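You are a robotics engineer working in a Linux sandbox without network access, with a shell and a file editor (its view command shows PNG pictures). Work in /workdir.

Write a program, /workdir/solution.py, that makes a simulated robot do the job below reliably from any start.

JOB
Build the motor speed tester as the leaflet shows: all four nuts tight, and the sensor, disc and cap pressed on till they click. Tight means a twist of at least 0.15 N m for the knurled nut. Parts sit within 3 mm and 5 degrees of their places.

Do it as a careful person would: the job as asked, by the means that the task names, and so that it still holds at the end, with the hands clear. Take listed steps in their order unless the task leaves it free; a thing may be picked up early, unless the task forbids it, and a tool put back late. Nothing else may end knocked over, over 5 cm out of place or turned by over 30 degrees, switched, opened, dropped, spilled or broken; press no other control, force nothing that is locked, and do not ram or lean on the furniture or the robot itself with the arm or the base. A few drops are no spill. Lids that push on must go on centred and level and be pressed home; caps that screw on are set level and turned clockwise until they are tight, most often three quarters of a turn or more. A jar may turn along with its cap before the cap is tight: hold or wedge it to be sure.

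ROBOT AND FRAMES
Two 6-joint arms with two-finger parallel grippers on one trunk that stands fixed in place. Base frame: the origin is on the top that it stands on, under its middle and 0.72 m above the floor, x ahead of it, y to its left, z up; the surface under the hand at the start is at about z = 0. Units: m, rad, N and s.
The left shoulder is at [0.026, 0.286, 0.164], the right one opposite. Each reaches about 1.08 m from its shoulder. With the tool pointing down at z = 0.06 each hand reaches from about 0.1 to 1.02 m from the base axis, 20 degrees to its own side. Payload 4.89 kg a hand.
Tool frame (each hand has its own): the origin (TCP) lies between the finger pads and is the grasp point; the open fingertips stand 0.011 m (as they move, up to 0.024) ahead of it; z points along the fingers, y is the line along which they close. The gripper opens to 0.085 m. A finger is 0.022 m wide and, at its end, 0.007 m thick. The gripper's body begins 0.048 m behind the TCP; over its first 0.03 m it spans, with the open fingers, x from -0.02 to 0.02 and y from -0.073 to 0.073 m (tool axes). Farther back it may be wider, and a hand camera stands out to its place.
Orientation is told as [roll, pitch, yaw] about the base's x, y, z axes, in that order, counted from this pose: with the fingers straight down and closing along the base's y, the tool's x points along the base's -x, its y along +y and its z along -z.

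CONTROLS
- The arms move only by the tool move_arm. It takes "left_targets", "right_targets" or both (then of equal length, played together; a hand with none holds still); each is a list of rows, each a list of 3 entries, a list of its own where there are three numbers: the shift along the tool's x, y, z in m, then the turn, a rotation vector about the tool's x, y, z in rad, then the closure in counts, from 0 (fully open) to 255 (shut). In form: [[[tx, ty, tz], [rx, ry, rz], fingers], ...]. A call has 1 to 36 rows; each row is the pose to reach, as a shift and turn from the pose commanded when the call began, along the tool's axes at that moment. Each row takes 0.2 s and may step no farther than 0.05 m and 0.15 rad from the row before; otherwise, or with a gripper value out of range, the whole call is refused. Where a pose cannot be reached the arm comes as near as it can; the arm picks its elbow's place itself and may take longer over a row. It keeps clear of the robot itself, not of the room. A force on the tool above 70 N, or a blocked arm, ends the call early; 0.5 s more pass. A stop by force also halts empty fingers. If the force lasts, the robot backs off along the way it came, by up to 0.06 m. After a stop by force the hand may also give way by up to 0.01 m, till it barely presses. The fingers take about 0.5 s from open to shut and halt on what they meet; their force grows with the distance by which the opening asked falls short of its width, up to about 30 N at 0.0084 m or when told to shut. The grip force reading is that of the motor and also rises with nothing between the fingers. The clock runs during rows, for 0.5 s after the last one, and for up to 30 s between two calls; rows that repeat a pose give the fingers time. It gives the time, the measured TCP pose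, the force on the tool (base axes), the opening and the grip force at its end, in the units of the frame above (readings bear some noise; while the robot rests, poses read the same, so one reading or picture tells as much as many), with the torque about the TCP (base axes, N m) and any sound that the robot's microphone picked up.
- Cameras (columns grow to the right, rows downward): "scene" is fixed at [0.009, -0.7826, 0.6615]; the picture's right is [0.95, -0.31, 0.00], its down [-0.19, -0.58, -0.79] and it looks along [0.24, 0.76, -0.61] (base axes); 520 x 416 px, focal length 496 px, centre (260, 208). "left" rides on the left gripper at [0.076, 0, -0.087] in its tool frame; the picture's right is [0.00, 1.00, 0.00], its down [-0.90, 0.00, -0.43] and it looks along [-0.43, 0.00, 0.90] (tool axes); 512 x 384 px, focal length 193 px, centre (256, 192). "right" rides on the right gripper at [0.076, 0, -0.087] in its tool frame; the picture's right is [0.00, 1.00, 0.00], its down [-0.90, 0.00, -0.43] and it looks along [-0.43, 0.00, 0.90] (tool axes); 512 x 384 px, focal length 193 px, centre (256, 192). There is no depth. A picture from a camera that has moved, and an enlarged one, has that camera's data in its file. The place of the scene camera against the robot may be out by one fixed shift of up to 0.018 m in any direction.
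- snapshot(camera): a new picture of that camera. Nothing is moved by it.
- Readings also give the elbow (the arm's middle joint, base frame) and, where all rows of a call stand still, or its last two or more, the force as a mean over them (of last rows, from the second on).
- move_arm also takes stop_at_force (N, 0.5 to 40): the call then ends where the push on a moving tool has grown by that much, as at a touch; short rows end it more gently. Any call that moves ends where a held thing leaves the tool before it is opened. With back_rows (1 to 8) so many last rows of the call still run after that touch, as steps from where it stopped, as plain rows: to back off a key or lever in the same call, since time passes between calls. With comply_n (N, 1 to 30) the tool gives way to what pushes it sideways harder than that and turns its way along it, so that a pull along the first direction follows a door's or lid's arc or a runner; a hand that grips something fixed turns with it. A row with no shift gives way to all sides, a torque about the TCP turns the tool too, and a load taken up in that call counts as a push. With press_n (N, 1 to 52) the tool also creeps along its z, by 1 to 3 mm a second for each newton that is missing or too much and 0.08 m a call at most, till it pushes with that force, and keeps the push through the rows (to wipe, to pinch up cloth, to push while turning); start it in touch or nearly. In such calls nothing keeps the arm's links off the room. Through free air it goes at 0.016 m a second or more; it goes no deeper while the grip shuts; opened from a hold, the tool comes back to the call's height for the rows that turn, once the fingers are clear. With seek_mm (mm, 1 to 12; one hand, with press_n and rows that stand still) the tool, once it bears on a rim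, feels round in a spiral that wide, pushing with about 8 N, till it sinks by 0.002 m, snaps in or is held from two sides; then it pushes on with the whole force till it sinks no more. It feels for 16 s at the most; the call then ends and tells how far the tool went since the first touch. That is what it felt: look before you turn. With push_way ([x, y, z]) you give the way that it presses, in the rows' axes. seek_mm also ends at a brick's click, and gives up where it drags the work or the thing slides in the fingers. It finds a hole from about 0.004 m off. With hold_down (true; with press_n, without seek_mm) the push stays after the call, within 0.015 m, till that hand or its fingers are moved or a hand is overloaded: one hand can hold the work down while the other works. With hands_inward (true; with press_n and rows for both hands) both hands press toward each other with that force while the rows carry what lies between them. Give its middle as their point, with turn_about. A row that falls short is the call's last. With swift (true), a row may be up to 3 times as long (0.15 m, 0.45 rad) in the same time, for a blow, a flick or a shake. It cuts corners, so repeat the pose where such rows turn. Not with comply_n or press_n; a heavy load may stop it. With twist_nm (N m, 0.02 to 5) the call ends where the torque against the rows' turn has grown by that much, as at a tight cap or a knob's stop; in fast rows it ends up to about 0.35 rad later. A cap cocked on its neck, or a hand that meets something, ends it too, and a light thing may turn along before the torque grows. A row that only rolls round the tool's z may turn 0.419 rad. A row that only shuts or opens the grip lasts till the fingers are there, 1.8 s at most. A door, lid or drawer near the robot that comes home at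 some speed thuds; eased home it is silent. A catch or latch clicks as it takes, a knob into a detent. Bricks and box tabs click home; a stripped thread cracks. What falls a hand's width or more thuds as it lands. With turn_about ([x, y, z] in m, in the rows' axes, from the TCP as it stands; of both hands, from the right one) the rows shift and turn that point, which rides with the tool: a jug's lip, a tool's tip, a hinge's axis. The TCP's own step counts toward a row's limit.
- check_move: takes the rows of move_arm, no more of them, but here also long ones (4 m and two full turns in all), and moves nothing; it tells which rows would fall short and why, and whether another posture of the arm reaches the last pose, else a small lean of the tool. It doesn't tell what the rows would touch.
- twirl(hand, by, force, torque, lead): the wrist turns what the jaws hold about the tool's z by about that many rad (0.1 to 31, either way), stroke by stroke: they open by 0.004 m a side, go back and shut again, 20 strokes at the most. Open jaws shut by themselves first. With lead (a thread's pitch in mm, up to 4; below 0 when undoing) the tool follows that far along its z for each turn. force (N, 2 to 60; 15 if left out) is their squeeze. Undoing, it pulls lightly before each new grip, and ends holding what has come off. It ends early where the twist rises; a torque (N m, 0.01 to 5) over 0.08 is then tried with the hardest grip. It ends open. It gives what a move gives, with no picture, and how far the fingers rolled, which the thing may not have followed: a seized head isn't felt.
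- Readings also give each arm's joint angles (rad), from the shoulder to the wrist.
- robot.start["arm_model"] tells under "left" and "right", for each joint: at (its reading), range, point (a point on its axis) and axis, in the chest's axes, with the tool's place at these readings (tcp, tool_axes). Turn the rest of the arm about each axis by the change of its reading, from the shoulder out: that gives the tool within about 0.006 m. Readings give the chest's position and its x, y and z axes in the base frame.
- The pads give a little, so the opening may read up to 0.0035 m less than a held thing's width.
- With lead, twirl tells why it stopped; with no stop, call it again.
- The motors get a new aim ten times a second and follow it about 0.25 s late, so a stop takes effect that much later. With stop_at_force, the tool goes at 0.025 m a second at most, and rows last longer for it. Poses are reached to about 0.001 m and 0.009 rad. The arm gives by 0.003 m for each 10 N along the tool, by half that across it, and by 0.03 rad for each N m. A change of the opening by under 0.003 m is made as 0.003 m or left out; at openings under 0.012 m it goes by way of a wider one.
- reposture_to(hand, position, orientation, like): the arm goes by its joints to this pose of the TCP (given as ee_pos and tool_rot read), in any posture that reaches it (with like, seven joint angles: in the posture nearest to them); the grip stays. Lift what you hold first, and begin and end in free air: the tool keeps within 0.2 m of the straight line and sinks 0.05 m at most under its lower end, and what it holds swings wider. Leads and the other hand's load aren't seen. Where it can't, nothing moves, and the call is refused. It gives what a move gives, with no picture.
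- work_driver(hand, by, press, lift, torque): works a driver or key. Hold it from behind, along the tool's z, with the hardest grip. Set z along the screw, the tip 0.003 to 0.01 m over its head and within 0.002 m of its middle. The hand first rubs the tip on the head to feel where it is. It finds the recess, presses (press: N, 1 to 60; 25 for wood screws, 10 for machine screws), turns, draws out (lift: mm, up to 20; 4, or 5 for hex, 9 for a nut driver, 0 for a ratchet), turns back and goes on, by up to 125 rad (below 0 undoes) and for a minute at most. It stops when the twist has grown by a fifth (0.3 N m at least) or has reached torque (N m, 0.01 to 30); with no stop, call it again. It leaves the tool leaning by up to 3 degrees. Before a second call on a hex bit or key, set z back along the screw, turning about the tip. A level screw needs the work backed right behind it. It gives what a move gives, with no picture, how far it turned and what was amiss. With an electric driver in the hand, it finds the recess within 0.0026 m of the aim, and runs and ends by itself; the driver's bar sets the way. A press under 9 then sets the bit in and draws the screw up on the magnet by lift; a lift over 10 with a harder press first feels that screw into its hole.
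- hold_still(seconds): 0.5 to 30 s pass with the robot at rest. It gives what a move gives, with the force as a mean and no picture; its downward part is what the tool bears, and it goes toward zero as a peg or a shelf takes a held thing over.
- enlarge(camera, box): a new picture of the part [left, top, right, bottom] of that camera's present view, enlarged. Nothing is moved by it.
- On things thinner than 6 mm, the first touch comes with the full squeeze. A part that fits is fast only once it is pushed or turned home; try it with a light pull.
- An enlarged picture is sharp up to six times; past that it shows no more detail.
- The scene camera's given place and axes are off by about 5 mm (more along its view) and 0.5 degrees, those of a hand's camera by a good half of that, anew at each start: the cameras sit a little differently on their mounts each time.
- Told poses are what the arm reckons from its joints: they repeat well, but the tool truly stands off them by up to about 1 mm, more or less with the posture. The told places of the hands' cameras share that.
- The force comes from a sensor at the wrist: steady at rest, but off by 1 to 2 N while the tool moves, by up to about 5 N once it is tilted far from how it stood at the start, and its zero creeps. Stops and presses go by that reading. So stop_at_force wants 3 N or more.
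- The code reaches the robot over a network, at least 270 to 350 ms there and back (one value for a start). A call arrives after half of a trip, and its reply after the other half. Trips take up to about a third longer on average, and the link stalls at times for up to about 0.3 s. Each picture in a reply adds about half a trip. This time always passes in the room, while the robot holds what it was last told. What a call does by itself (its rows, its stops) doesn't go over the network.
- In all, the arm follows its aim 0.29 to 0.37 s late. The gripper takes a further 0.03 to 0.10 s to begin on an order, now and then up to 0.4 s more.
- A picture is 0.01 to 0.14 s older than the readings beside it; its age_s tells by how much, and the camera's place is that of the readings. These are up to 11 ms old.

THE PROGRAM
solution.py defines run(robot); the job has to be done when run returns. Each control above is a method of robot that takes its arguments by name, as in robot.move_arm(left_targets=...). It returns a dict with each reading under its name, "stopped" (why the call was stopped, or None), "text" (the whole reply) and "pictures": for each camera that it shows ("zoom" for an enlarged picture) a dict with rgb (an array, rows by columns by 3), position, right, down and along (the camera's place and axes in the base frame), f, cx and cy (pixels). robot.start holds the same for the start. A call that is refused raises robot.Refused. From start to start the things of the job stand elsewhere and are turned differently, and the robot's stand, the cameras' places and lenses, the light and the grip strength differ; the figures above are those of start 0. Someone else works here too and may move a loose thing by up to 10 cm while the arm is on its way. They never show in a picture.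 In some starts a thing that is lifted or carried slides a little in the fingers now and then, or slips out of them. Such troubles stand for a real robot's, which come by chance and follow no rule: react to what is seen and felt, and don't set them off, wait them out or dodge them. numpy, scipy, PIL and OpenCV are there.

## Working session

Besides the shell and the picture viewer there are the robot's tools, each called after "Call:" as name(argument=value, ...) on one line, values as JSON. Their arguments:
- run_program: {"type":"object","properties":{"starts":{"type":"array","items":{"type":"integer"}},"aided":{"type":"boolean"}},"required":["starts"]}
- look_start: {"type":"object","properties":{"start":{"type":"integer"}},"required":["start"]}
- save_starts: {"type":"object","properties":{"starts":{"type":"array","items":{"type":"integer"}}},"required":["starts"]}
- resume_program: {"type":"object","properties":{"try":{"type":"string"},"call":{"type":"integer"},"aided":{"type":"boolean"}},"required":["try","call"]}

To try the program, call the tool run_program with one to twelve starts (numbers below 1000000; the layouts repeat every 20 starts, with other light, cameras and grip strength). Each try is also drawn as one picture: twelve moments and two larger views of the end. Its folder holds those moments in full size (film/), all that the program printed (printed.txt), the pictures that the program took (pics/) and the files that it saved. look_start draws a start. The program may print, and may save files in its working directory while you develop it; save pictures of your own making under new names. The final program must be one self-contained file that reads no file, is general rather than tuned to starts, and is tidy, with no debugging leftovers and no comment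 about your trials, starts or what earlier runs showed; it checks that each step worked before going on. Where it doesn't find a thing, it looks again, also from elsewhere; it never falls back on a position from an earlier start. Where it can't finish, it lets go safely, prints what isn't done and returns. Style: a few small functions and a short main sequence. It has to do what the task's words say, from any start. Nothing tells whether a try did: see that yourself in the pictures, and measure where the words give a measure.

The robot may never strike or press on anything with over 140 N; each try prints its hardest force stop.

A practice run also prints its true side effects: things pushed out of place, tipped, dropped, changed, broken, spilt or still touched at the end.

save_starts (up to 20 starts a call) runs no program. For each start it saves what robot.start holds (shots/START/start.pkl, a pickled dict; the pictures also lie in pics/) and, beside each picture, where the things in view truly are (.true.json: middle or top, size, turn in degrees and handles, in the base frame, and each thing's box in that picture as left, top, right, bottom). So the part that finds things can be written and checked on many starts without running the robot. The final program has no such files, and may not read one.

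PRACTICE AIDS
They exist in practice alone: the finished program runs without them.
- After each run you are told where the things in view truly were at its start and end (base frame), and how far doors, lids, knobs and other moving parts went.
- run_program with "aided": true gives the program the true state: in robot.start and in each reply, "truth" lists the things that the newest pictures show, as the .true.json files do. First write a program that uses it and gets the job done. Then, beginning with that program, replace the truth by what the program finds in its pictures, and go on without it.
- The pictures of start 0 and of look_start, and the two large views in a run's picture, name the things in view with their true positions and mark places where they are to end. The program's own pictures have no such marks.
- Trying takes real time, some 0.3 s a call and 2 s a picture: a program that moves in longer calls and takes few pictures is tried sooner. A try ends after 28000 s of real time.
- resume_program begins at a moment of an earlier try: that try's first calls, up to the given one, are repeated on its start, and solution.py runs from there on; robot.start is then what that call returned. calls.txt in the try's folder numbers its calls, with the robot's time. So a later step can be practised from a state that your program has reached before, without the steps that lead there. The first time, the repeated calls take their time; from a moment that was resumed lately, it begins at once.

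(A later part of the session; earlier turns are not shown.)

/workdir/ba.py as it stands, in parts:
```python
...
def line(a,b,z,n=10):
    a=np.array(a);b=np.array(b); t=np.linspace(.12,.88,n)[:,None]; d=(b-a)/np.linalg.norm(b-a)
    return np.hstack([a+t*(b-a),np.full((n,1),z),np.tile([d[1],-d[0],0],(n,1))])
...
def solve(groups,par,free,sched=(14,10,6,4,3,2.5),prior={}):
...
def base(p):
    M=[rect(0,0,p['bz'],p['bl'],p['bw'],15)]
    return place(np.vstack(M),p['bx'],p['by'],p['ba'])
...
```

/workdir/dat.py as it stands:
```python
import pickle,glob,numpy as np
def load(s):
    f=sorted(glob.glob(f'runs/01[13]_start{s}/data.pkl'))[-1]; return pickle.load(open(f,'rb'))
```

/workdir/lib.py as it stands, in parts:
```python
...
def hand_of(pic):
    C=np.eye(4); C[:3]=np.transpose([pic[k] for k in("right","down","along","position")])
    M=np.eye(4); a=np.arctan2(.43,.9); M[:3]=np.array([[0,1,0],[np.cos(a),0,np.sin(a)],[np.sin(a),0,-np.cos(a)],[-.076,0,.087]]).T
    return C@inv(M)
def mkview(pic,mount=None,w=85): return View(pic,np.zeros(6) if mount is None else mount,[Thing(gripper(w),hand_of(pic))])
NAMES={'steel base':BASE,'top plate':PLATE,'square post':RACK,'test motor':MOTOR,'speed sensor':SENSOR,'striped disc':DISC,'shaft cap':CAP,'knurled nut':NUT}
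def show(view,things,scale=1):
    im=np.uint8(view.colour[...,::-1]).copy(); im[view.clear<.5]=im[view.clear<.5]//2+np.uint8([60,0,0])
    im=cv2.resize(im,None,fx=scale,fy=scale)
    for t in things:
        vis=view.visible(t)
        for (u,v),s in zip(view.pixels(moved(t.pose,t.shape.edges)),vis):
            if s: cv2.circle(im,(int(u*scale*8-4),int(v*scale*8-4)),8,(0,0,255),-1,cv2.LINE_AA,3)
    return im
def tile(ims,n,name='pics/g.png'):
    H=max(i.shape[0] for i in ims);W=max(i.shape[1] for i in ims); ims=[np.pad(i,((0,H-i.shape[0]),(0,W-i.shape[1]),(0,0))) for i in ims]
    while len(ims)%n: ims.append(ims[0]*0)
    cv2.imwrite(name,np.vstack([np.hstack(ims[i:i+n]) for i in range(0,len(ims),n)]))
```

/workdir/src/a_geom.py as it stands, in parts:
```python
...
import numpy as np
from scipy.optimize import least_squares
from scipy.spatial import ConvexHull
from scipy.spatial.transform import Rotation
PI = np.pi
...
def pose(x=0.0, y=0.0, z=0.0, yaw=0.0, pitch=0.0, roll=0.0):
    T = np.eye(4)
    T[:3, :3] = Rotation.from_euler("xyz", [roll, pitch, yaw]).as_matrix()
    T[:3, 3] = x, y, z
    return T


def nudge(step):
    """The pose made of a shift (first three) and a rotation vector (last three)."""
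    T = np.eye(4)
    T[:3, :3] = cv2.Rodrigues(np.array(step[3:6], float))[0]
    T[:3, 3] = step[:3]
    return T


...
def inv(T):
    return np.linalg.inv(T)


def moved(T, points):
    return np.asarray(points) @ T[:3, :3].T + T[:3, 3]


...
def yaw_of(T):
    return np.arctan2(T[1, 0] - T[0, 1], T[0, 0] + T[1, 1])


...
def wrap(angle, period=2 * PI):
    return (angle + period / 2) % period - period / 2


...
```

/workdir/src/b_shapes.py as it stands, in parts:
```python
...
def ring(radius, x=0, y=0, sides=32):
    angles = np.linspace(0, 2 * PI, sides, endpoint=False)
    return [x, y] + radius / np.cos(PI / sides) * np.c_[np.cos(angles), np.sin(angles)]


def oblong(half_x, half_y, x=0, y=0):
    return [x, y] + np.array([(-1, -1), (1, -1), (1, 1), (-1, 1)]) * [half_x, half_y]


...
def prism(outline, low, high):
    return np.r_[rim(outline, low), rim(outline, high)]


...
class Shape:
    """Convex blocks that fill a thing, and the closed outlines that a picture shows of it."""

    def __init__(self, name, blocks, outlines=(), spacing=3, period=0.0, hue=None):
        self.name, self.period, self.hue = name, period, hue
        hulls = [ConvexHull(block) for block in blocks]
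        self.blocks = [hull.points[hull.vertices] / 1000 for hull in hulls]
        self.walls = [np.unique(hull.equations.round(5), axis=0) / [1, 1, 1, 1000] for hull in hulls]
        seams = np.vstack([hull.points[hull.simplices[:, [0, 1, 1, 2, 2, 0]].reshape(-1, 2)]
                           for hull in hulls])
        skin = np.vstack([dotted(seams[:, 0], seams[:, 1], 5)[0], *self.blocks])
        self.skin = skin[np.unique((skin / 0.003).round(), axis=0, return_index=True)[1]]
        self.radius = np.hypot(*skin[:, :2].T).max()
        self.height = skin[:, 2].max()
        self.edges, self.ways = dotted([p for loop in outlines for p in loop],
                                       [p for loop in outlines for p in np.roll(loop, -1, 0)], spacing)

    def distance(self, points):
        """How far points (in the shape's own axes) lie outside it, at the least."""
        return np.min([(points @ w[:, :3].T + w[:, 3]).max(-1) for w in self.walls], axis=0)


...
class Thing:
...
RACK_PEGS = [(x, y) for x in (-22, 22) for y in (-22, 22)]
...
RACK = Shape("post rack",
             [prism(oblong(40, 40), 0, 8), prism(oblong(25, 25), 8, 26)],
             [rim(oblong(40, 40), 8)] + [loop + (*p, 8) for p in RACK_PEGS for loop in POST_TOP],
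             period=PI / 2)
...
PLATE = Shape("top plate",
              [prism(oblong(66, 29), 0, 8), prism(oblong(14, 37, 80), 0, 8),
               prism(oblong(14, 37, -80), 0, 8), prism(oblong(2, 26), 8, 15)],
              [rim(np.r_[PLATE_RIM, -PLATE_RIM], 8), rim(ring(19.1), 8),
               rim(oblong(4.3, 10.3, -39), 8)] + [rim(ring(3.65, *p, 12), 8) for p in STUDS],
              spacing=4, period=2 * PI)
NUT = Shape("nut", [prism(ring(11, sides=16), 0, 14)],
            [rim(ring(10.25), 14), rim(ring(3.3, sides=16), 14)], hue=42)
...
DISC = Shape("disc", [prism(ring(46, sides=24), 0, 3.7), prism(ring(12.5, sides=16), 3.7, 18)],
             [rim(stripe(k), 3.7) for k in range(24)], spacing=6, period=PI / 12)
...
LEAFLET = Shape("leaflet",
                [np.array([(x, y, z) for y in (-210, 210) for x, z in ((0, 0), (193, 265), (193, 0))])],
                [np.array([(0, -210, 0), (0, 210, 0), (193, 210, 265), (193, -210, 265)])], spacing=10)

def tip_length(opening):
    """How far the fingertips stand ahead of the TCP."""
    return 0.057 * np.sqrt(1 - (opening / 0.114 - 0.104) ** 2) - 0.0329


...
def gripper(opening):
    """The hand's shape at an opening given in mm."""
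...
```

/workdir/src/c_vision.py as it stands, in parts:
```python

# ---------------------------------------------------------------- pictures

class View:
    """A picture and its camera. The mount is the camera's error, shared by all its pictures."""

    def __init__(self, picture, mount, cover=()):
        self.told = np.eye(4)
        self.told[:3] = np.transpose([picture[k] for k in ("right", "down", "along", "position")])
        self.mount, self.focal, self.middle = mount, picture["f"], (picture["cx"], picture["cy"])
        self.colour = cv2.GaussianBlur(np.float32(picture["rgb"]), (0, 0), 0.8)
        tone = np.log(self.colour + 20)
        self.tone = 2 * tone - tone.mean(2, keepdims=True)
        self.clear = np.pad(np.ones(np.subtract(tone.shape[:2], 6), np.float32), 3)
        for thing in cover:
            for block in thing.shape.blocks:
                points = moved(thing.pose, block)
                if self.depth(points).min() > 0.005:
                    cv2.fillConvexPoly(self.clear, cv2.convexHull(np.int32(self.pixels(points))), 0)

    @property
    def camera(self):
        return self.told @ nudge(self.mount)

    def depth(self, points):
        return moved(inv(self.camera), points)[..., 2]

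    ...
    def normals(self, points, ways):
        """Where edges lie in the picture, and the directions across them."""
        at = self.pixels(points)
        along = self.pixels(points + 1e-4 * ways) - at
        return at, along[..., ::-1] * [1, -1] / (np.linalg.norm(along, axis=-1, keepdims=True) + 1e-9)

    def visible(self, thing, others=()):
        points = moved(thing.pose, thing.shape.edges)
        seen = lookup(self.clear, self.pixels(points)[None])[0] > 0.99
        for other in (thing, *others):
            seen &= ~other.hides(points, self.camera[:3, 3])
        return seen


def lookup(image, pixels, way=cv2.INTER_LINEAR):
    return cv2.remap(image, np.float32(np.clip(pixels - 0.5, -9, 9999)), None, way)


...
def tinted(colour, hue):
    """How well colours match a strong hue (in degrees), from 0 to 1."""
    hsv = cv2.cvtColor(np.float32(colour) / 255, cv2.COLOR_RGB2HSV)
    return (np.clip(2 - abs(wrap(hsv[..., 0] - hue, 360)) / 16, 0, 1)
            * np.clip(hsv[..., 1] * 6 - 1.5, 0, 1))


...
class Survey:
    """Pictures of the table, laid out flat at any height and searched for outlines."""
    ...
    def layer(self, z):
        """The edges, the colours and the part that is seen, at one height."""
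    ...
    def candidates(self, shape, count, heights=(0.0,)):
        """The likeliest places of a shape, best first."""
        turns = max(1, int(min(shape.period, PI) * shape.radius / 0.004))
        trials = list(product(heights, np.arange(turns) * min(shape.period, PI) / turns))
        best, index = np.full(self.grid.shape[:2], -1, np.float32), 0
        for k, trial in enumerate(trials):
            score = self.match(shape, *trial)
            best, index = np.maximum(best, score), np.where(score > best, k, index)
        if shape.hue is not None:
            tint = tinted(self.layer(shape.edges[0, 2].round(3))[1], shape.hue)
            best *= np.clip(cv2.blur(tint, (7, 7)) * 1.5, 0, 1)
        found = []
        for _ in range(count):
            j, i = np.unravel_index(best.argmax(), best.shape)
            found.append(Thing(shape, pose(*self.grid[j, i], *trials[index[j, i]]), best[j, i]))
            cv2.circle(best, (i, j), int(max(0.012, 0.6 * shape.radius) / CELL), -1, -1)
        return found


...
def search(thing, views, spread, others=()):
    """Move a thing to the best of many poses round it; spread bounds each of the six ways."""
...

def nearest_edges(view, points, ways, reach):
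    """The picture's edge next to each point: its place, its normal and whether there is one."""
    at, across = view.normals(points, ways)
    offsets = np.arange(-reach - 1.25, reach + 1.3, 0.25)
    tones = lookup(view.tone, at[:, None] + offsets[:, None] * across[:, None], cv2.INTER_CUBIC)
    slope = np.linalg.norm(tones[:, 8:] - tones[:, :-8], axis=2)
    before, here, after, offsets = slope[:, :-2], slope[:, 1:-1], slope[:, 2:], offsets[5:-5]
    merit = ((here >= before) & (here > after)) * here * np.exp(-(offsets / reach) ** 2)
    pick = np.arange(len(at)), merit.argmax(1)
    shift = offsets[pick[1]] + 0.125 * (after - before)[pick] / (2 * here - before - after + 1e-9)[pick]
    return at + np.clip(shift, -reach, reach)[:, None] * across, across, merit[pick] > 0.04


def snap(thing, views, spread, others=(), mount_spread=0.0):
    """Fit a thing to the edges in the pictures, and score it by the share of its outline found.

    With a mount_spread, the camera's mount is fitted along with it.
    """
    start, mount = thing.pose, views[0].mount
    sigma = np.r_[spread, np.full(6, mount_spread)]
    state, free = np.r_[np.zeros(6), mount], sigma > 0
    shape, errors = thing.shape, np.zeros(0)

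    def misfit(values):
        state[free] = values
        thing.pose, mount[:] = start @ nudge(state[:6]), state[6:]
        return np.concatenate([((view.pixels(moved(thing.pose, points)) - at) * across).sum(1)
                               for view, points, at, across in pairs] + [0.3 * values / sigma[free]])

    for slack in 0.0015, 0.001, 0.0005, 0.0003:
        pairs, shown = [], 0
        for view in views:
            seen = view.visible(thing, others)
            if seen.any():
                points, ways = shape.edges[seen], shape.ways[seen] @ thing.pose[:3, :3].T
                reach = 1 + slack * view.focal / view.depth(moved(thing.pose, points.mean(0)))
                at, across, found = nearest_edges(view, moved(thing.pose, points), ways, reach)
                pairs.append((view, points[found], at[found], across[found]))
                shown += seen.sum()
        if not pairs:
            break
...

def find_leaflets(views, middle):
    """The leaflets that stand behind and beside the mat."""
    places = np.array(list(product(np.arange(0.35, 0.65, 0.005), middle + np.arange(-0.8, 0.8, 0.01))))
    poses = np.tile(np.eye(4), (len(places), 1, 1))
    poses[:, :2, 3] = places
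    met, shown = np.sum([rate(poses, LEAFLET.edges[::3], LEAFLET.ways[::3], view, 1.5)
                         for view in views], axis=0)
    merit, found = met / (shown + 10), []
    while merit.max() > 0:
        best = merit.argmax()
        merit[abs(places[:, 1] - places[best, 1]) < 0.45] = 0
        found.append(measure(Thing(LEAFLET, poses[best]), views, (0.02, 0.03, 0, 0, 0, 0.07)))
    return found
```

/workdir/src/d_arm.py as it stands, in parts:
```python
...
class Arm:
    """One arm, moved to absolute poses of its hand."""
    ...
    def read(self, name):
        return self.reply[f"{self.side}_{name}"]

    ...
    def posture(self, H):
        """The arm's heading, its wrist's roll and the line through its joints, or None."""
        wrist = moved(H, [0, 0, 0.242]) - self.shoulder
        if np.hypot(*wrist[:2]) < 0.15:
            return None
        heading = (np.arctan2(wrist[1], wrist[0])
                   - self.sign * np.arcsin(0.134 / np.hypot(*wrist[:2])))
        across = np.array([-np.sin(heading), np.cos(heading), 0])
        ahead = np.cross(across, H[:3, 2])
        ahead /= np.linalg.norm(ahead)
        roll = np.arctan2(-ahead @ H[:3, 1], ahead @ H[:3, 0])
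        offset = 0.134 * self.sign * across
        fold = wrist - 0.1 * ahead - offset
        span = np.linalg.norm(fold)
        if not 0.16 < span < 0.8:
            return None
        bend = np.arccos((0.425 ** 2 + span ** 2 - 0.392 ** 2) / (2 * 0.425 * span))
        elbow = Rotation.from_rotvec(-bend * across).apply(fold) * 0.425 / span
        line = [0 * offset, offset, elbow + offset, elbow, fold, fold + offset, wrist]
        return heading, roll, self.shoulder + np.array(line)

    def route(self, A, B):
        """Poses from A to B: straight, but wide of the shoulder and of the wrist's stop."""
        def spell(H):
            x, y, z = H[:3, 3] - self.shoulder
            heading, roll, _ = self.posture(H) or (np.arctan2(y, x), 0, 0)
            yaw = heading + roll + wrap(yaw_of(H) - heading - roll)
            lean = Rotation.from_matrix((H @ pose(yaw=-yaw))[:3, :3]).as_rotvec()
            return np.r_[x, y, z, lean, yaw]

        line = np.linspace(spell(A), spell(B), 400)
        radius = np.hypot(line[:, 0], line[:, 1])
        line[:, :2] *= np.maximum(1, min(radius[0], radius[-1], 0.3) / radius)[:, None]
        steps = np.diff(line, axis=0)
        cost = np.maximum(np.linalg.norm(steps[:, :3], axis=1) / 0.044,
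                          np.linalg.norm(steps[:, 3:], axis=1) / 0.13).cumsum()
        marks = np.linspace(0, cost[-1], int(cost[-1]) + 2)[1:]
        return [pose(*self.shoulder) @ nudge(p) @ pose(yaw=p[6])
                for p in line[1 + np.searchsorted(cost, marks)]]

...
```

View /workdir/pics/g.png

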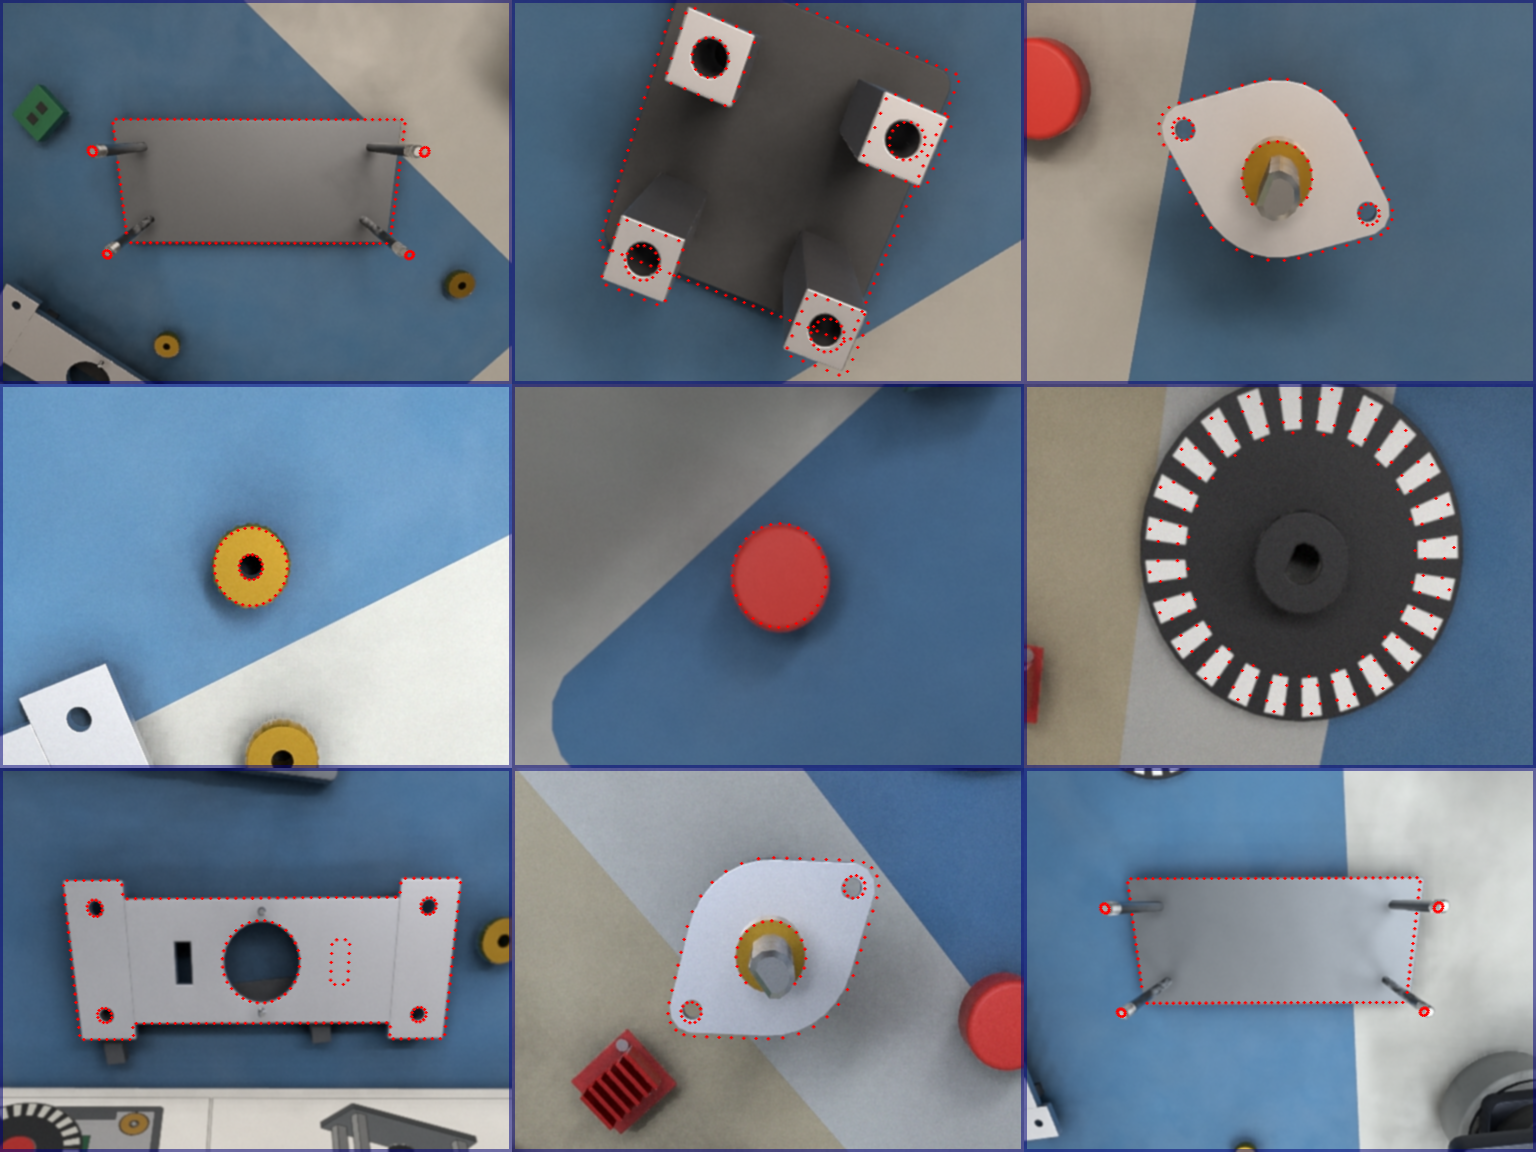

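```bash
cd /workdir; cat > t5.py <<'E'
from lib import *
F={}
for f in('/tmp/fit40.pkl','/tmp/fit49.pkl'):
    for k,v in pickle.load(open(f,'rb')).items(): F.setdefault(k,[]).extend(v)
class V2(View):
    lens=np.zeros(3)
    def pixels(s,p):
        seen=moved(inv(s.camera),p); x=seen[...,:2]/np.maximum(seen[...,2:],1e-3); r2=(x*x).sum(-1,keepdims=True)
        return x*(1+V2.lens[0]+V2.lens[1]*r2+V2.lens[2]*r2*r2)*s.focal+s.middle
for s in map(int,sys.argv[1:]):
    D=load(s); mount=np.zeros(6); V2.lens[:]=0
    mk=lambda p:V2(p,mount,[Thing(gripper(85),hand_of(p))])
    V=[mk(p) for p in D['survey']]+[mk(p) for t,p,z in D['looks']]
    TH=[];Z=[]
    for n in('steel base','top plate','striped disc','test motor','speed sensor','knurled nut'):
        for s_,t,z,P,q in F[n]:
            if s_!=s: continue
            P=pose(*P[:2,3],t['foot_top_z'][0],yaw_of(P))
            if n=='top plate' and t['tilt']: continue
            TH.append(Thing(NAMES[n],P)); v=V2(z,mount); Z.append(v)
    for use in ([0],[0,1]):
      for reach in(3,2,1.5,1.2):
        pairs=[]
        for k,(t,z) in enumerate(zip(TH,Z)):
            for v in V+[z]:
                seen=v.visible(t)
                if seen.sum()<20 or (v is not z and t.shape in(DISC,)) : continue
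                if v is not z and np.hypot(*(t.pose[:2,3]-v.camera[:2,3]))>.3: continue
                pts=t.shape.edges[seen]; at,ac,ok=nearest_edges(v,moved(t.pose,pts),t.shape.ways[seen]@t.pose[:3,:3].T,reach*(2 if v is z else 1)); pairs.append((k,v,pts[ok],at[ok],ac[ok]))
        P0=[t.pose for t in TH]
        def res(x):
            mount[:]=x[:6]; V2.lens[use]=x[6:6+len(use)]
            for k,t in enumerate(TH): a=x[8+3*k:11+3*k]; t.pose=P0[k]@pose(a[0],a[1],0,a[2])
            return np.concatenate([((v.pixels(moved(TH[k].pose,p))-at)*ac).sum(1) for k,v,p,at,ac in pairs]+[x[:6]/.005,x[7:]/.1])
        r=least_squares(res,np.r_[mount,V2.lens[:2],np.zeros(3*len(TH))],loss='cauchy',f_scale=.4,x_scale=1e-3,max_nfev=8); e=res(r.x)
      print(s,'mount',(mount*1000).round(1),'lens',V2.lens[:2].round(4),'med %.3f'%np.median(abs(e)),flush=True)
E
time (python3 t5.py 42 47 40 > /tmp/a & python3 t5.py 54 49 55 >/tmp/b; wait); cat /tmp/a /tmp/b
```

```text
42 mount [ 2.1  0.6 -6.6  1.8 -1.8  0.4] lens [0.0031 0.    ] med 0.370
42 mount [ 1.8  0.9 -7.1  2.8 -1.   0.5] lens [0.0044 0.002 ] med 0.370
47 mount [-2.9 -0.1  1.7 -0.6 -5.5  1.9] lens [-0.0016  0.    ] med 0.353
47 mount [-3.   0.   1.6 -0.2 -5.4  2. ] lens [-0.0016  0.0008] med 0.349
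40 mount [ 1.9 -0.5  4.6 -3.   0.5 -2.4] lens [0.0045 0.    ] med 0.298
40 mount [ 1.9 -0.2  4.4 -2.2  0.4 -2.5] lens [0.0045 0.0013] med 0.294
54 mount [-1.  -0.6 -6.5  1.5  1.5  2.1] lens [0.0022 0.    ] med 0.402
54 mount [-1.  -0.7 -7.   1.7  1.3  1.9] lens [0.003  0.0006] med 0.407
49 mount [-1.9 -0.7  8.3 -7.2 -6.1  0.5] lens [-0.0005  0.    ] med 0.327
49 mount [-2.  -0.7  8.8 -7.4 -5.8  0.3] lens [-0.0017  0.0004] med 0.327
55 mount [ 1.9 -0.4  1.8 -1.4 -0.9  3.3] lens [-0.0006  0.    ] med 0.334
55 mount [ 1.9 -0.4  1.8 -1.4 -1.   3.3] lens [-0.0005  0.0001] med 0.334
real	1m15.407s
user	2m27.109s
sys	0m0.940s
```

```bash
cd /workdir
python3 - <<'E'
s=open('src/c_vision.py').read()
a=s.index('def nearest_edges'); b=s.index('def find_leaflets')
s=s[:a]+'''def nearest_edges(view, points, ways, reach):
    """The picture's edge next to each point: its place, its normal and whether there is one."""
    at, across = view.normals(points, ways)
    offsets = np.arange(-reach - 1.25, reach + 1.3, 0.25)
    colours = lookup(view.colour, at[:, None] + offsets[:, None] * across[:, None], cv2.INTER_CUBIC)
    change = colours[:, 8:] - colours[:, :-8]
    slope = np.linalg.norm(2 * change - change.mean(2, keepdims=True), axis=2)
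    slope /= colours.mean((1, 2))[:, None] + 20
    before, here, after, offsets = slope[:, :-2], slope[:, 1:-1], slope[:, 2:], offsets[5:-5]
    merit = ((here >= before) & (here > after)) * here * np.exp(-(offsets / reach) ** 2)
    pick = np.arange(len(at)), merit.argmax(1)
    shift = offsets[pick[1]] + 0.125 * (after - before)[pick] / (2 * here - before - after + 1e-9)[pick]
    return at + np.clip(shift, -reach, reach)[:, None] * across, across, merit[pick] > 0.05


def snap(things, views, spreads, others=(), mount_spread=np.zeros(6), slack=0.0015):
    """Fit things to the edges in the pictures, and score each by the share of its outline found.

    With a mount_spread, the camera's mount is fitted along with them.
    """
    starts, mount = [thing.pose for thing in things], views[0].mount
    sigma = np.vstack([*spreads, mount_spread])
    state, free = np.vstack([np.zeros((len(things), 6)), mount]), sigma > 0
    prior = state[free]

    def misses():
        return [((view.pixels(moved(thing.pose, points)) - at) * across).sum(1) / reach
                for thing, view, points, at, across, reach in pairs]

    def misfit(values):
        state[free] = values
        mount[:] = state[-1]
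        for thing, start, step in zip(things, starts, state):
            thing.pose = start @ nudge(step)
        return np.concatenate(misses() + [0.3 * (values - prior) / sigma[free]])

    for leeway in np.geomspace(slack, 0.0003, 5):
        pairs, shown = [], dict.fromkeys(things, 0)
        for thing, view in product(things, views):
            seen = view.visible(thing, others)
            if seen.any():
                points, ways = thing.shape.edges[seen], thing.shape.ways[seen] @ thing.pose[:3, :3].T
                reach = 1 + leeway * view.focal / view.depth(moved(thing.pose, points.mean(0)))
                at, across, found = nearest_edges(view, moved(thing.pose, points), ways, reach)
                pairs.append((thing, view, points[found], at[found], across[found], reach))
                shown[thing] += seen.sum()
        misfit(least_squares(misfit, state[free], loss="cauchy", f_scale=0.3, x_scale=1e-3,
                             max_nfev=6).x)
    for thing in things:
        met = sum((abs(miss) < 0.5).sum() for miss, pair in zip(misses(), pairs) if pair[0] is thing)
        thing.score = met / max(shown[thing], 0.25 * len(thing.shape.edges))


def measure(thing, views, spread=None, others=()):
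    """A copy of the thing, where the pictures show it."""
    thing, spread = Thing(thing.shape, thing.pose), spread or thing.shape.play
    search(thing, views, spread, others)
    snap([thing], views, [spread], others)
    return thing


'''+s[b:]
s=s.replace("views, (0.02, 0.03, 0, 0, 0, 0.07)))","views, (0.02, 0.03, 0, 0, 0, 0.07)))")
s=s.replace('''        seen = lookup(self.clear, self.pixels(points)[None])[0] > 0.99
''','''        seen = lookup(self.clear, self.pixels(points)[None])[0] > 0.99
''')
s=s.replace("# ---------------------------------------------------------------- pictures\n","# ---------------------------------------------------------------- pictures\n\nMOUNT_SPREAD = np.array([0.003, 0.003, 0.006, 0.005, 0.005, 0.005])\n\n")
open('src/c_vision.py','w').write(s)
s=open('src/b_shapes.py').read()
s=s.replace("period=0.0, hue=None):","period=0.0, hue=None, leans=False):")
s=s.replace("""        self.height = skin[:, 2].max()
""","""        self.height = skin[:, 2].max()
        self.play = (0.006, 0.006, 0.012 * leans, 0.03 * leans, 0.1 * leans,
                     min(period / 2, 0.006 / self.radius))
""")
s=s.replace("spacing=4, period=2 * PI)","spacing=4, period=2 * PI, leans=True)")
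s=s.replace("[prism(oblong(40, 40), 0, 8), prism(oblong(25, 25), 8, 26)],","[prism(oblong(40, 40), 0, 8)] + [prism(oblong(7.5, 7.5, *p), 8, 98) for p in RACK_PEGS],")
open('src/b_shapes.py','w').write(s)
E
cat > t3.py <<'E'
from lib import *
out={}
for s in map(int,sys.argv[1:]):
    D=load(s); mount=np.zeros(6); V=[mkview(p,mount) for p in D['survey']]; S=Survey(V,(0.33,D['yc'])); line=[]; t0=time.time()
    K=[S.candidates(sh,1,(0,.012) if sh is PLATE else (0.,))[0] for sh in(PLATE,DISC,RACK)]
    snap(K,V,[k.shape.play for k in K],(),MOUNT_SPREAD,.005); m0=mount.copy(); tc=time.time()-t0
    S=Survey(V,(0.33,D['yc'])); L=find_leaflets(V,D['yc'])
    cv2.imwrite(f'/tmp/mos{s}.png',np.uint8(S.layer(0.014)[1][...,::-1]))
    for name,sh in NAMES.items():
        C=S.candidates(sh,12 if sh is NUT else 6,(0,.012) if sh is PLATE else (0.,))
        C=[c for c in C if min(LEAFLET.distance(moved(inv(l.pose),c.pose[:3,3]+[0,0,.002])) for l in L)>0.005]
        looks=[l for l in D['looks'] if l[0]['name']==name]; sc=[];q=[]
        for t,p,z in looks:
            c=min(C,key=lambda c:np.hypot(*(c.pose[:2,3]-t['centre'][:2])))
            if np.hypot(*(c.pose[:2,3]-t['centre'][:2]))>.012: sc.append(0); continue
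            sc.append(c.score); v=mkview(z,mount); v.clear[3:-3,3:-3]=1
            m=measure(c,[v])
            if sh is PLATE: m=max(m,measure(Thing(sh,c.pose@pose(yaw=PI)),[v]),key=lambda m:m.score)
            q.append(m.score); out.setdefault(name,[]).append((s,t,z,m.pose,m.score,mount))
        T=[t['centre'][:2] for t in D['truth'] if t['name']==name]
        false=[c.score for c in C if T and min(np.hypot(*(c.pose[:2,3]-t)) for t in T)>.04]
        line.append(f"{sh.name[-4:]} {min(sc,default=0)*100:.0f}/{max(false,default=0)*100:.0f} q{min(q,default=0)*100:.0f}")
    print(s,' | '.join(line),(m0*1000).round(0),round(tc),flush=True)
pickle.dump(out,open(f'/tmp/fit{sys.argv[1]}.pkl','wb'))
E
export OMP_NUM_THREADS=1 OPENBLAS_NUM_THREADS=1; time (python3 t3.py 40 41 42 43 44 45 46 47 48 > /tmp/a & python3 t3.py 49 50 51 52 53 54 55 56 57 >/tmp/b; wait); cat /tmp/a /tmp/b; python3 -c "
import cv2,numpy as np
cv2.imwrite('pics/g.png',np.hstack([cv2.imread(f'/tmp/mos{s}.png') for s in (40,50,54,56)]))"
```

```text
40 base 47/42 q61 | late 73/30 q100 | rack 63/37 q48 | otor 59/41 q87 | nsor 60/42 q97 | disc 56/17 q67 | cap 92/82 q59 | nut 29/40 q67 [-0. -0.  2. -2. -1. -2.] 6
41 base 60/42 q46 | late 74/32 q100 | rack 56/34 q50 | otor 54/41 q66 | nsor 64/48 q97 | disc 38/16 q67 | cap 91/83 q47 | nut 73/35 q79 [-1. -1.  2. -3.  5.  1.] 6
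42 base 64/42 q91 | late 78/31 q100 | rack 71/35 q92 | otor 73/41 q92 | nsor 55/39 q99 | disc 69/15 q100 | cap 89/77 q50 | nut 87/40 q81 [ 0.  1. -6.  1. -0.  1.] 5
43 base 67/52 q86 | late 81/32 q100 | rack 75/35 q98 | otor 65/40 q72 | nsor 67/40 q100 | disc 56/15 q100 | cap 96/80 q78 | nut 88/40 q69 [ 1. -0. -3. -2. -2. -2.] 5
44 base 51/45 q97 | late 85/29 q100 | rack 75/37 q98 | otor 67/43 q92 | nsor 61/44 q100 | disc 79/16 q100 | cap 94/86 q53 | nut 88/39 q79 [-0. -0.  3.  2.  1.  8.] 5
45 base 63/41 q71 | late 86/34 q88 | rack 74/32 q96 | otor 61/45 q96 | nsor 62/46 q89 | disc 58/17 q100 | cap 95/80 q41 | nut 91/40 q79 [ 0.  1.  2.  7. -4. -1.] 6
46 base 68/43 q92 | late 84/31 q100 | rack 76/40 q98 | otor 67/43 q90 | nsor 66/42 q100 | disc 60/16 q100 | cap 95/83 q47 | nut 90/38 q71 [ 1. -0. -3.  3. -1. -2.] 5
47 base 66/43 q73 | late 91/31 q100 | rack 66/37 q97 | otor 64/45 q96 | nsor 65/40 q100 | disc 70/18 q100 | cap 93/78 q56 | nut 87/43 q77 [ 1.  0.  0.  1. -5.  2.] 5
48 base 67/43 q51 | late 86/33 q100 | rack 74/32 q94 | otor 67/45 q99 | nsor 60/41 q97 | disc 47/17 q96 | cap 87/80 q44 | nut 79/39 q83 [-0.  3. -3.  7.  3. -3.] 6
49 base 58/41 q53 | late 73/31 q100 | rack 58/39 q46 | otor 49/42 q59 | nsor 52/37 q91 | disc 38/16 q67 | cap 92/87 q50 | nut 69/37 q50 [ 0. -1.  0. -5. -3.  1.] 6
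50 base 70/51 q81 | late 81/32 q96 | rack 72/33 q98 | otor 0/44 q96 | nsor 65/53 q100 | disc 70/17 q100 | cap 78/81 q47 | nut 53/42 q92 [ 0.  0.  1.  0. -2.  7.] 6
51 base 54/43 q63 | late 68/32 q88 | rack 73/36 q90 | otor 61/43 q98 | nsor 65/41 q100 | disc 55/19 q89 | cap 91/79 q50 | nut 86/40 q77 [-1. -1.  1. -4.  3.  6.] 6
52 base 70/45 q77 | late 79/30 q100 | rack 73/34 q94 | otor 0/41 q96 | nsor 70/37 q100 | disc 47/16 q100 | cap 95/78 q50 | nut 89/39 q96 [-1.  0. -2. -1.  6. -1.] 5
53 base 66/45 q90 | late 83/31 q100 | rack 77/34 q99 | otor 59/41 q96 | nsor 63/39 q100 | disc 74/16 q100 | cap 94/75 q38 | nut 87/40 q73 [ 1.  1. -7. -1. -3. -0.] 5
54 base 67/45 q79 | late 86/33 q100 | rack 69/29 q99 | otor 59/43 q92 | nsor 33/47 q100 | disc 69/16 q100 | cap 93/78 q38 | nut 84/40 q77 [-1.  1. -7.  2.  3.  3.] 5
55 base 67/48 q86 | late 88/32 q100 | rack 80/31 q99 | otor 42/40 q69 | nsor 55/41 q100 | disc 76/17 q100 | cap 95/74 q44 | nut 87/40 q73 [-0. -1.  1. -3. -0.  3.] 5
56 base 73/40 q91 | late 84/29 q100 | rack 75/44 q94 | otor 60/42 q76 | nsor 0/42 q0 | disc 65/16 q100 | cap 95/81 q50 | nut 0/37 q62 [ 0. -0. -3. -3. -1.  2.] 5
57 base 72/42 q92 | late 85/31 q100 | rack 78/34 q96 | otor 60/45 q92 | nsor 59/39 q100 | disc 57/18 q100 | cap 96/79 q53 | nut 89/43 q94 [-0.  2. -3.  4. -1. -3.] 5
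real	2m33.450s
user	5m0.761s
sys	0m1.928s
```

View /workdir/pics/g.png

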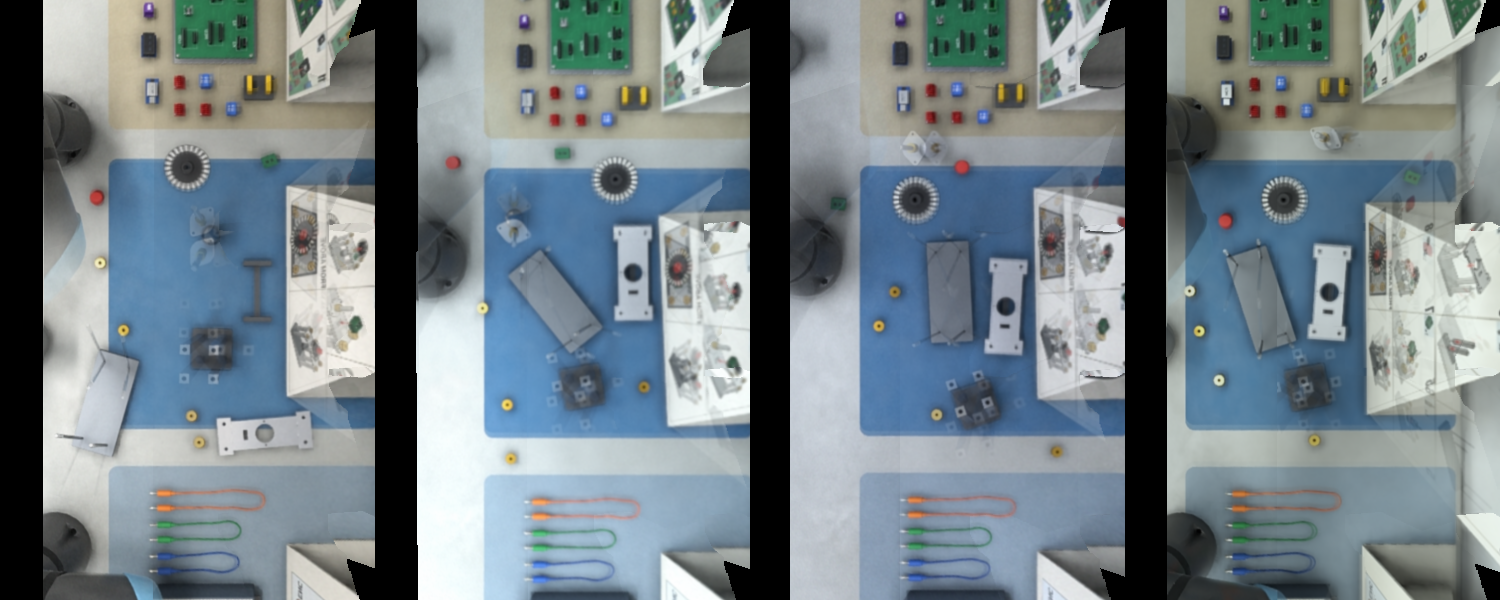

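```bash
cd /workdir; python3 - <<'E'
s=open('src/c_vision.py').read()
a=s.index('def snap('); b=s.index('def measure(')
s=s[:a]+'''def solve(misfit, values, prior, sigma):
    """One round of least squares that heeds the prior and pays little heed to stray edges."""
    misses = misfit(values)
    slopes = np.transpose([(misfit(values + 1e-5 * e) - misses) / 1e-5 for e in np.eye(len(values))])
    step = np.zeros(len(values))
    for _ in range(12):
        weighed = slopes.T / (0.1 + (misses + slopes @ step) ** 2)
        step = -np.linalg.solve(weighed @ slopes + np.diag(sigma ** -2),
                                weighed @ misses + (values - prior) / sigma ** 2)
    return misfit(values + step)


def snap(things, views, spreads, others=(), mount_spread=np.zeros(6), slack=0.0015):
    """Fit things to the edges in the pictures, and score each by the share of its outline found.

    With a mount_spread, the camera's mount is fitted along with them.
    """
    starts, mount = [thing.pose for thing in things], views[0].mount
    sigma = np.vstack([*spreads, mount_spread])
    state, free = np.vstack([np.zeros((len(things), 6)), mount]), sigma > 0
    prior = state[free]

    def misfit(values):
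        state[free] = values
        mount[:] = state[-1]
        for thing, start, step in zip(things, starts, state):
            thing.pose = start @ nudge(step)
        return np.concatenate([((view.pixels(moved(thing.pose, points)) - at) * across).sum(1) / reach
                               for thing, view, points, at, across, reach in pairs] + [[]])

    for leeway in np.geomspace(slack, 0.0003, 7):
        pairs, shown = [], dict.fromkeys(things, 0)
        for thing, view in product(things, views):
            seen = view.visible(thing, others)
            if seen.any():
                points, ways = thing.shape.edges[seen], thing.shape.ways[seen] @ thing.pose[:3, :3].T
                reach = 1 + leeway * view.focal / view.depth(moved(thing.pose, points.mean(0)))
                at, across, found = nearest_edges(view, moved(thing.pose, points), ways, reach)
                pairs.append((thing, view, points[found], at[found], across[found], reach))
                shown[thing] += seen.sum()
        misses = solve(misfit, state[free], prior, sigma[free])
    met = [thing for thing, _, points, *_ in pairs for _ in points]
    met = [thing for thing, miss in zip(met, misses) if abs(miss) < 0.5]
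    for thing in things:
        thing.score = met.count(thing) / max(shown[thing], 0.25 * len(thing.shape.edges))


'''+s[b:]
s=s.replace('''        self.clear = np.pad(np.ones(np.subtract(tone.shape[:2], 6), np.float32), 3)
        for thing in cover:
            for block in thing.shape.blocks:
                points = moved(thing.pose, block)
                if self.depth(points).min() > 0.005:
                    cv2.fillConvexPoly(self.clear, cv2.convexHull(np.int32(self.pixels(points))), 0)
''','''        self.clear = np.pad(np.ones(np.subtract(tone.shape[:2], 6), np.float32), 3)
        self.mask(cover)

    def mask(self, things):
        """Leave the part of the picture that these things cover out of account."""
        for thing in things:
            for block in thing.shape.blocks:
                points = moved(thing.pose, block)
                if self.depth(points).min() > 0.005:
                    cv2.fillConvexPoly(self.clear, cv2.convexHull(np.int32(self.pixels(points))), 0)
''')
s=s.replace('''    """How well colours match a strong hue (in degrees), from 0 to 1."""''','''    """How well colours match a strong hue (in degrees), from 0 to 1. Glare may be any hue."""''')
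s=s.replace('''    return (np.clip(2 - abs(wrap(hsv[..., 0] - hue, 360)) / 16, 0, 1)
            * np.clip(hsv[..., 1] * 6 - 1.5, 0, 1))''','''    match = (np.clip(2 - abs(wrap(hsv[..., 0] - hue, 360)) / 16, 0, 1)
             * np.clip(hsv[..., 1] * 6 - 1.5, 0, 1))
    return np.maximum(match, 0.6 * (colour[..., :2].min(-1) > 235))''')
s=s.replace("best *= np.clip(cv2.blur(tint, (7, 7)) * 1.5, 0, 1)","best *= np.clip(0.3 + cv2.blur(tint, (7, 7)), 0, 1)")
open('src/c_vision.py','w').write(s)
s=open('src/a_geom.py').read().replace("from scipy.optimize import least_squares\n",""); open('src/a_geom.py','w').write(s)
s=open('src/b_shapes.py').read()
s=s.replace('''

def tip_length''','''

COLUMN = Shape("arm's foot", [prism(ring(76, sides=16), 0, 25), prism(ring(62, sides=16), 25, 235)])
HOUSING = Shape("arm's shoulder",
                [wrapped_rod := np.r_[prism(ring(66, sides=12), 0, 165), prism(ring(35, sides=12), 0, 205)]])
UPPER_ARM = Shape("upper arm", [prism(ring(52, sides=8), z, z + 100) for z in range(0, 400, 100)])


def tip_length''').replace("wrapped_rod := ","")
open('src/b_shapes.py','w').write(s)
s=open('src/d_arm.py').read()
a=s.index("        bend = "); b=s.index("    def route")
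s=s[:a]+'''        lean = (np.arctan2(fold @ np.cross(across, [0, 0, 1]), fold[2])
                - np.arccos((0.425 ** 2 + span ** 2 - 0.392 ** 2) / (2 * 0.425 * span)))
        return heading, roll, lean

    def body(self, H):
        """The arm's foot, its shoulder, which swings low over the table, and its upper arm."""
        heading, _, lean = self.posture(H)
        joint = pose(*self.shoulder, heading)
        return [Thing(COLUMN, pose(*self.shoulder[:2])),
                Thing(HOUSING, joint @ pose(roll=-self.sign * PI / 2)),
                Thing(UPPER_ARM, joint @ pose(y=0.134 * self.sign, pitch=lean))]

'''+s[b:]
s=s.replace("""The arm's heading, its wrist's roll and the line through its joints, or None.""","""The arm's heading, its wrist's roll and its upper arm's lean; None out of reach.""")
s=s.replace("""        offset = 0.134 * self.sign * across
        fold = wrist - 0.1 * ahead - offset
""","""        fold = wrist - 0.1 * ahead - 0.134 * self.sign * across
""")
open('src/d_arm.py','w').write(s)
E
cat >> lib.py <<'E'
class FakeRobot:
    def __init__(s,n): s.start=pickle.load(open(f'/workdir/shots/{n%20}/start.pkl','rb'))
def armview(pic,mount,arm,w=85):
    H=hand_of(pic); return View(pic,mount,[Thing(gripper(w),H)]+(arm.body(H) if arm.posture(H) else []))
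E
python3 - <<'E'
s=open('/workdir/t3.py').read()
s=s.replace("V=[mkview(p,mount) for p in D['survey']]","A=Arm(FakeRobot(s),D['side']); V=[armview(p,mount,A) for p in D['survey']]")
s=s.replace("S=Survey(V,(0.33,D['yc'])); L=find_leaflets(V,D['yc'])","L=find_leaflets(V,D['yc']); [v.mask(L) for v in V]; S=Survey(V,(0.33,D['yc']))\n    if s==54: tile([show(v,[]) for v in V],3,'/tmp/v54.png')")
s=s.replace("        C=[c for c in C if min(LEAF","        #")
open('/workdir/t3.py','w').write(s)
E
export OMP_NUM_THREADS=1 OPENBLAS_NUM_THREADS=1; time (python3 t3.py 40 41 42 43 44 45 46 47 48 > /tmp/a & python3 t3.py 49 50 51 52 53 54 55 56 57 >/tmp/b; wait); cat /tmp/a /tmp/b; cp /tmp/v54.png pics/g.png
```

```text
40 base 47/44 q63 | late 77/28 q100 | rack 66/38 q64 | otor 59/44 q93 | nsor 62/42 q99 | disc 67/16 q83 | cap 93/82 q59 | nut 56/39 q71 [-0. -1.  3. -0.  0. -2.] 5
41 base 61/42 q46 | late 74/31 q100 | rack 55/34 q49 | otor 54/42 q66 | nsor 64/47 q97 | disc 38/16 q67 | cap 91/83 q44 | nut 73/35 q79 [-1. -1.  2. -4.  5.  1.] 5
42 base 64/42 q90 | late 78/28 q100 | rack 72/35 q92 | otor 73/41 q92 | nsor 56/38 q100 | disc 68/15 q100 | cap 89/77 q47 | nut 86/40 q77 [ 0.  2. -6.  1. -0.  1.] 5
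43 base 68/45 q87 | late 81/27 q100 | rack 75/35 q97 | otor 65/40 q73 | nsor 65/41 q100 | disc 56/15 q100 | cap 96/80 q75 | nut 88/40 q73 [ 1. -0. -3. -2. -2. -2.] 5
44 base 53/45 q97 | late 85/29 q100 | rack 75/37 q98 | otor 67/43 q93 | nsor 61/43 q100 | disc 79/16 q100 | cap 92/86 q53 | nut 88/39 q81 [-1. -0.  3.  1.  1.  8.] 5
45 base 63/41 q70 | late 86/28 q88 | rack 74/32 q97 | otor 63/45 q96 | nsor 62/45 q91 | disc 57/17 q100 | cap 95/80 q38 | nut 90/40 q81 [ 0.  1.  2.  6. -4. -1.] 5
46 base 67/40 q92 | late 86/27 q100 | rack 76/40 q98 | otor 67/42 q92 | nsor 65/44 q100 | disc 65/16 q100 | cap 95/83 q44 | nut 88/38 q71 [ 1.  0. -3.  3. -1. -2.] 5
47 base 66/43 q74 | late 91/27 q100 | rack 66/37 q97 | otor 64/45 q96 | nsor 64/40 q100 | disc 70/18 q100 | cap 93/78 q53 | nut 87/43 q79 [ 1.  0.  0.  1. -5.  2.] 5
48 base 66/44 q57 | late 84/27 q100 | rack 71/33 q96 | otor 63/46 q99 | nsor 61/42 q97 | disc 48/17 q98 | cap 87/80 q44 | nut 78/40 q81 [-0.  2. -3.  7.  3. -3.] 5
49 base 58/41 q54 | late 73/27 q100 | rack 58/38 q46 | otor 48/42 q57 | nsor 52/38 q86 | disc 38/16 q67 | cap 92/87 q59 | nut 69/36 q50 [ 0. -1.  0. -5. -4.  1.] 6
50 base 70/47 q81 | late 81/29 q96 | rack 71/33 q98 | otor 0/44 q97 | nsor 65/53 q100 | disc 70/17 q100 | cap 94/81 q50 | nut 62/42 q90 [ 0.  0.  1.  0. -2.  7.] 5
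51 base 55/43 q66 | late 68/27 q90 | rack 73/36 q91 | otor 64/43 q98 | nsor 65/41 q100 | disc 55/19 q88 | cap 91/79 q47 | nut 87/40 q75 [-1. -1.  1. -4.  3.  6.] 5
52 base 69/45 q79 | late 79/27 q100 | rack 73/35 q94 | otor 0/41 q96 | nsor 70/37 q100 | disc 66/17 q100 | cap 95/78 q72 | nut 91/39 q96 [-1. -0. -2. -1.  6. -1.] 5
53 base 67/44 q90 | late 83/31 q100 | rack 77/34 q99 | otor 63/42 q96 | nsor 64/39 q100 | disc 73/16 q100 | cap 93/75 q41 | nut 87/39 q75 [ 1.  1. -7. -1. -3. -0.] 5
54 base 67/45 q81 | late 85/27 q100 | rack 68/29 q99 | otor 58/43 q91 | nsor 68/48 q100 | disc 69/16 q100 | cap 93/78 q75 | nut 82/39 q77 [-1.  1. -7.  2.  3.  3.] 5
55 base 67/42 q86 | late 88/31 q100 | rack 80/31 q99 | otor 56/42 q66 | nsor 56/43 q100 | disc 76/17 q100 | cap 95/74 q41 | nut 87/42 q73 [-0. -1.  1. -3. -0.  3.] 5
56 base 73/40 q90 | late 84/29 q100 | rack 75/44 q94 | otor 60/42 q76 | nsor 66/42 q100 | disc 65/16 q100 | cap 95/81 q72 | nut 30/36 q62 [ 0. -0. -3. -3. -1.  2.] 5
57 base 72/42 q92 | late 84/28 q100 | rack 78/34 q96 | otor 60/45 q93 | nsor 59/39 q100 | disc 56/18 q100 | cap 96/79 q53 | nut 90/42 q94 [-0.  1. -3.  4. -1. -3.] 5
real	2m26.605s
user	4m46.589s
sys	0m2.005s
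```

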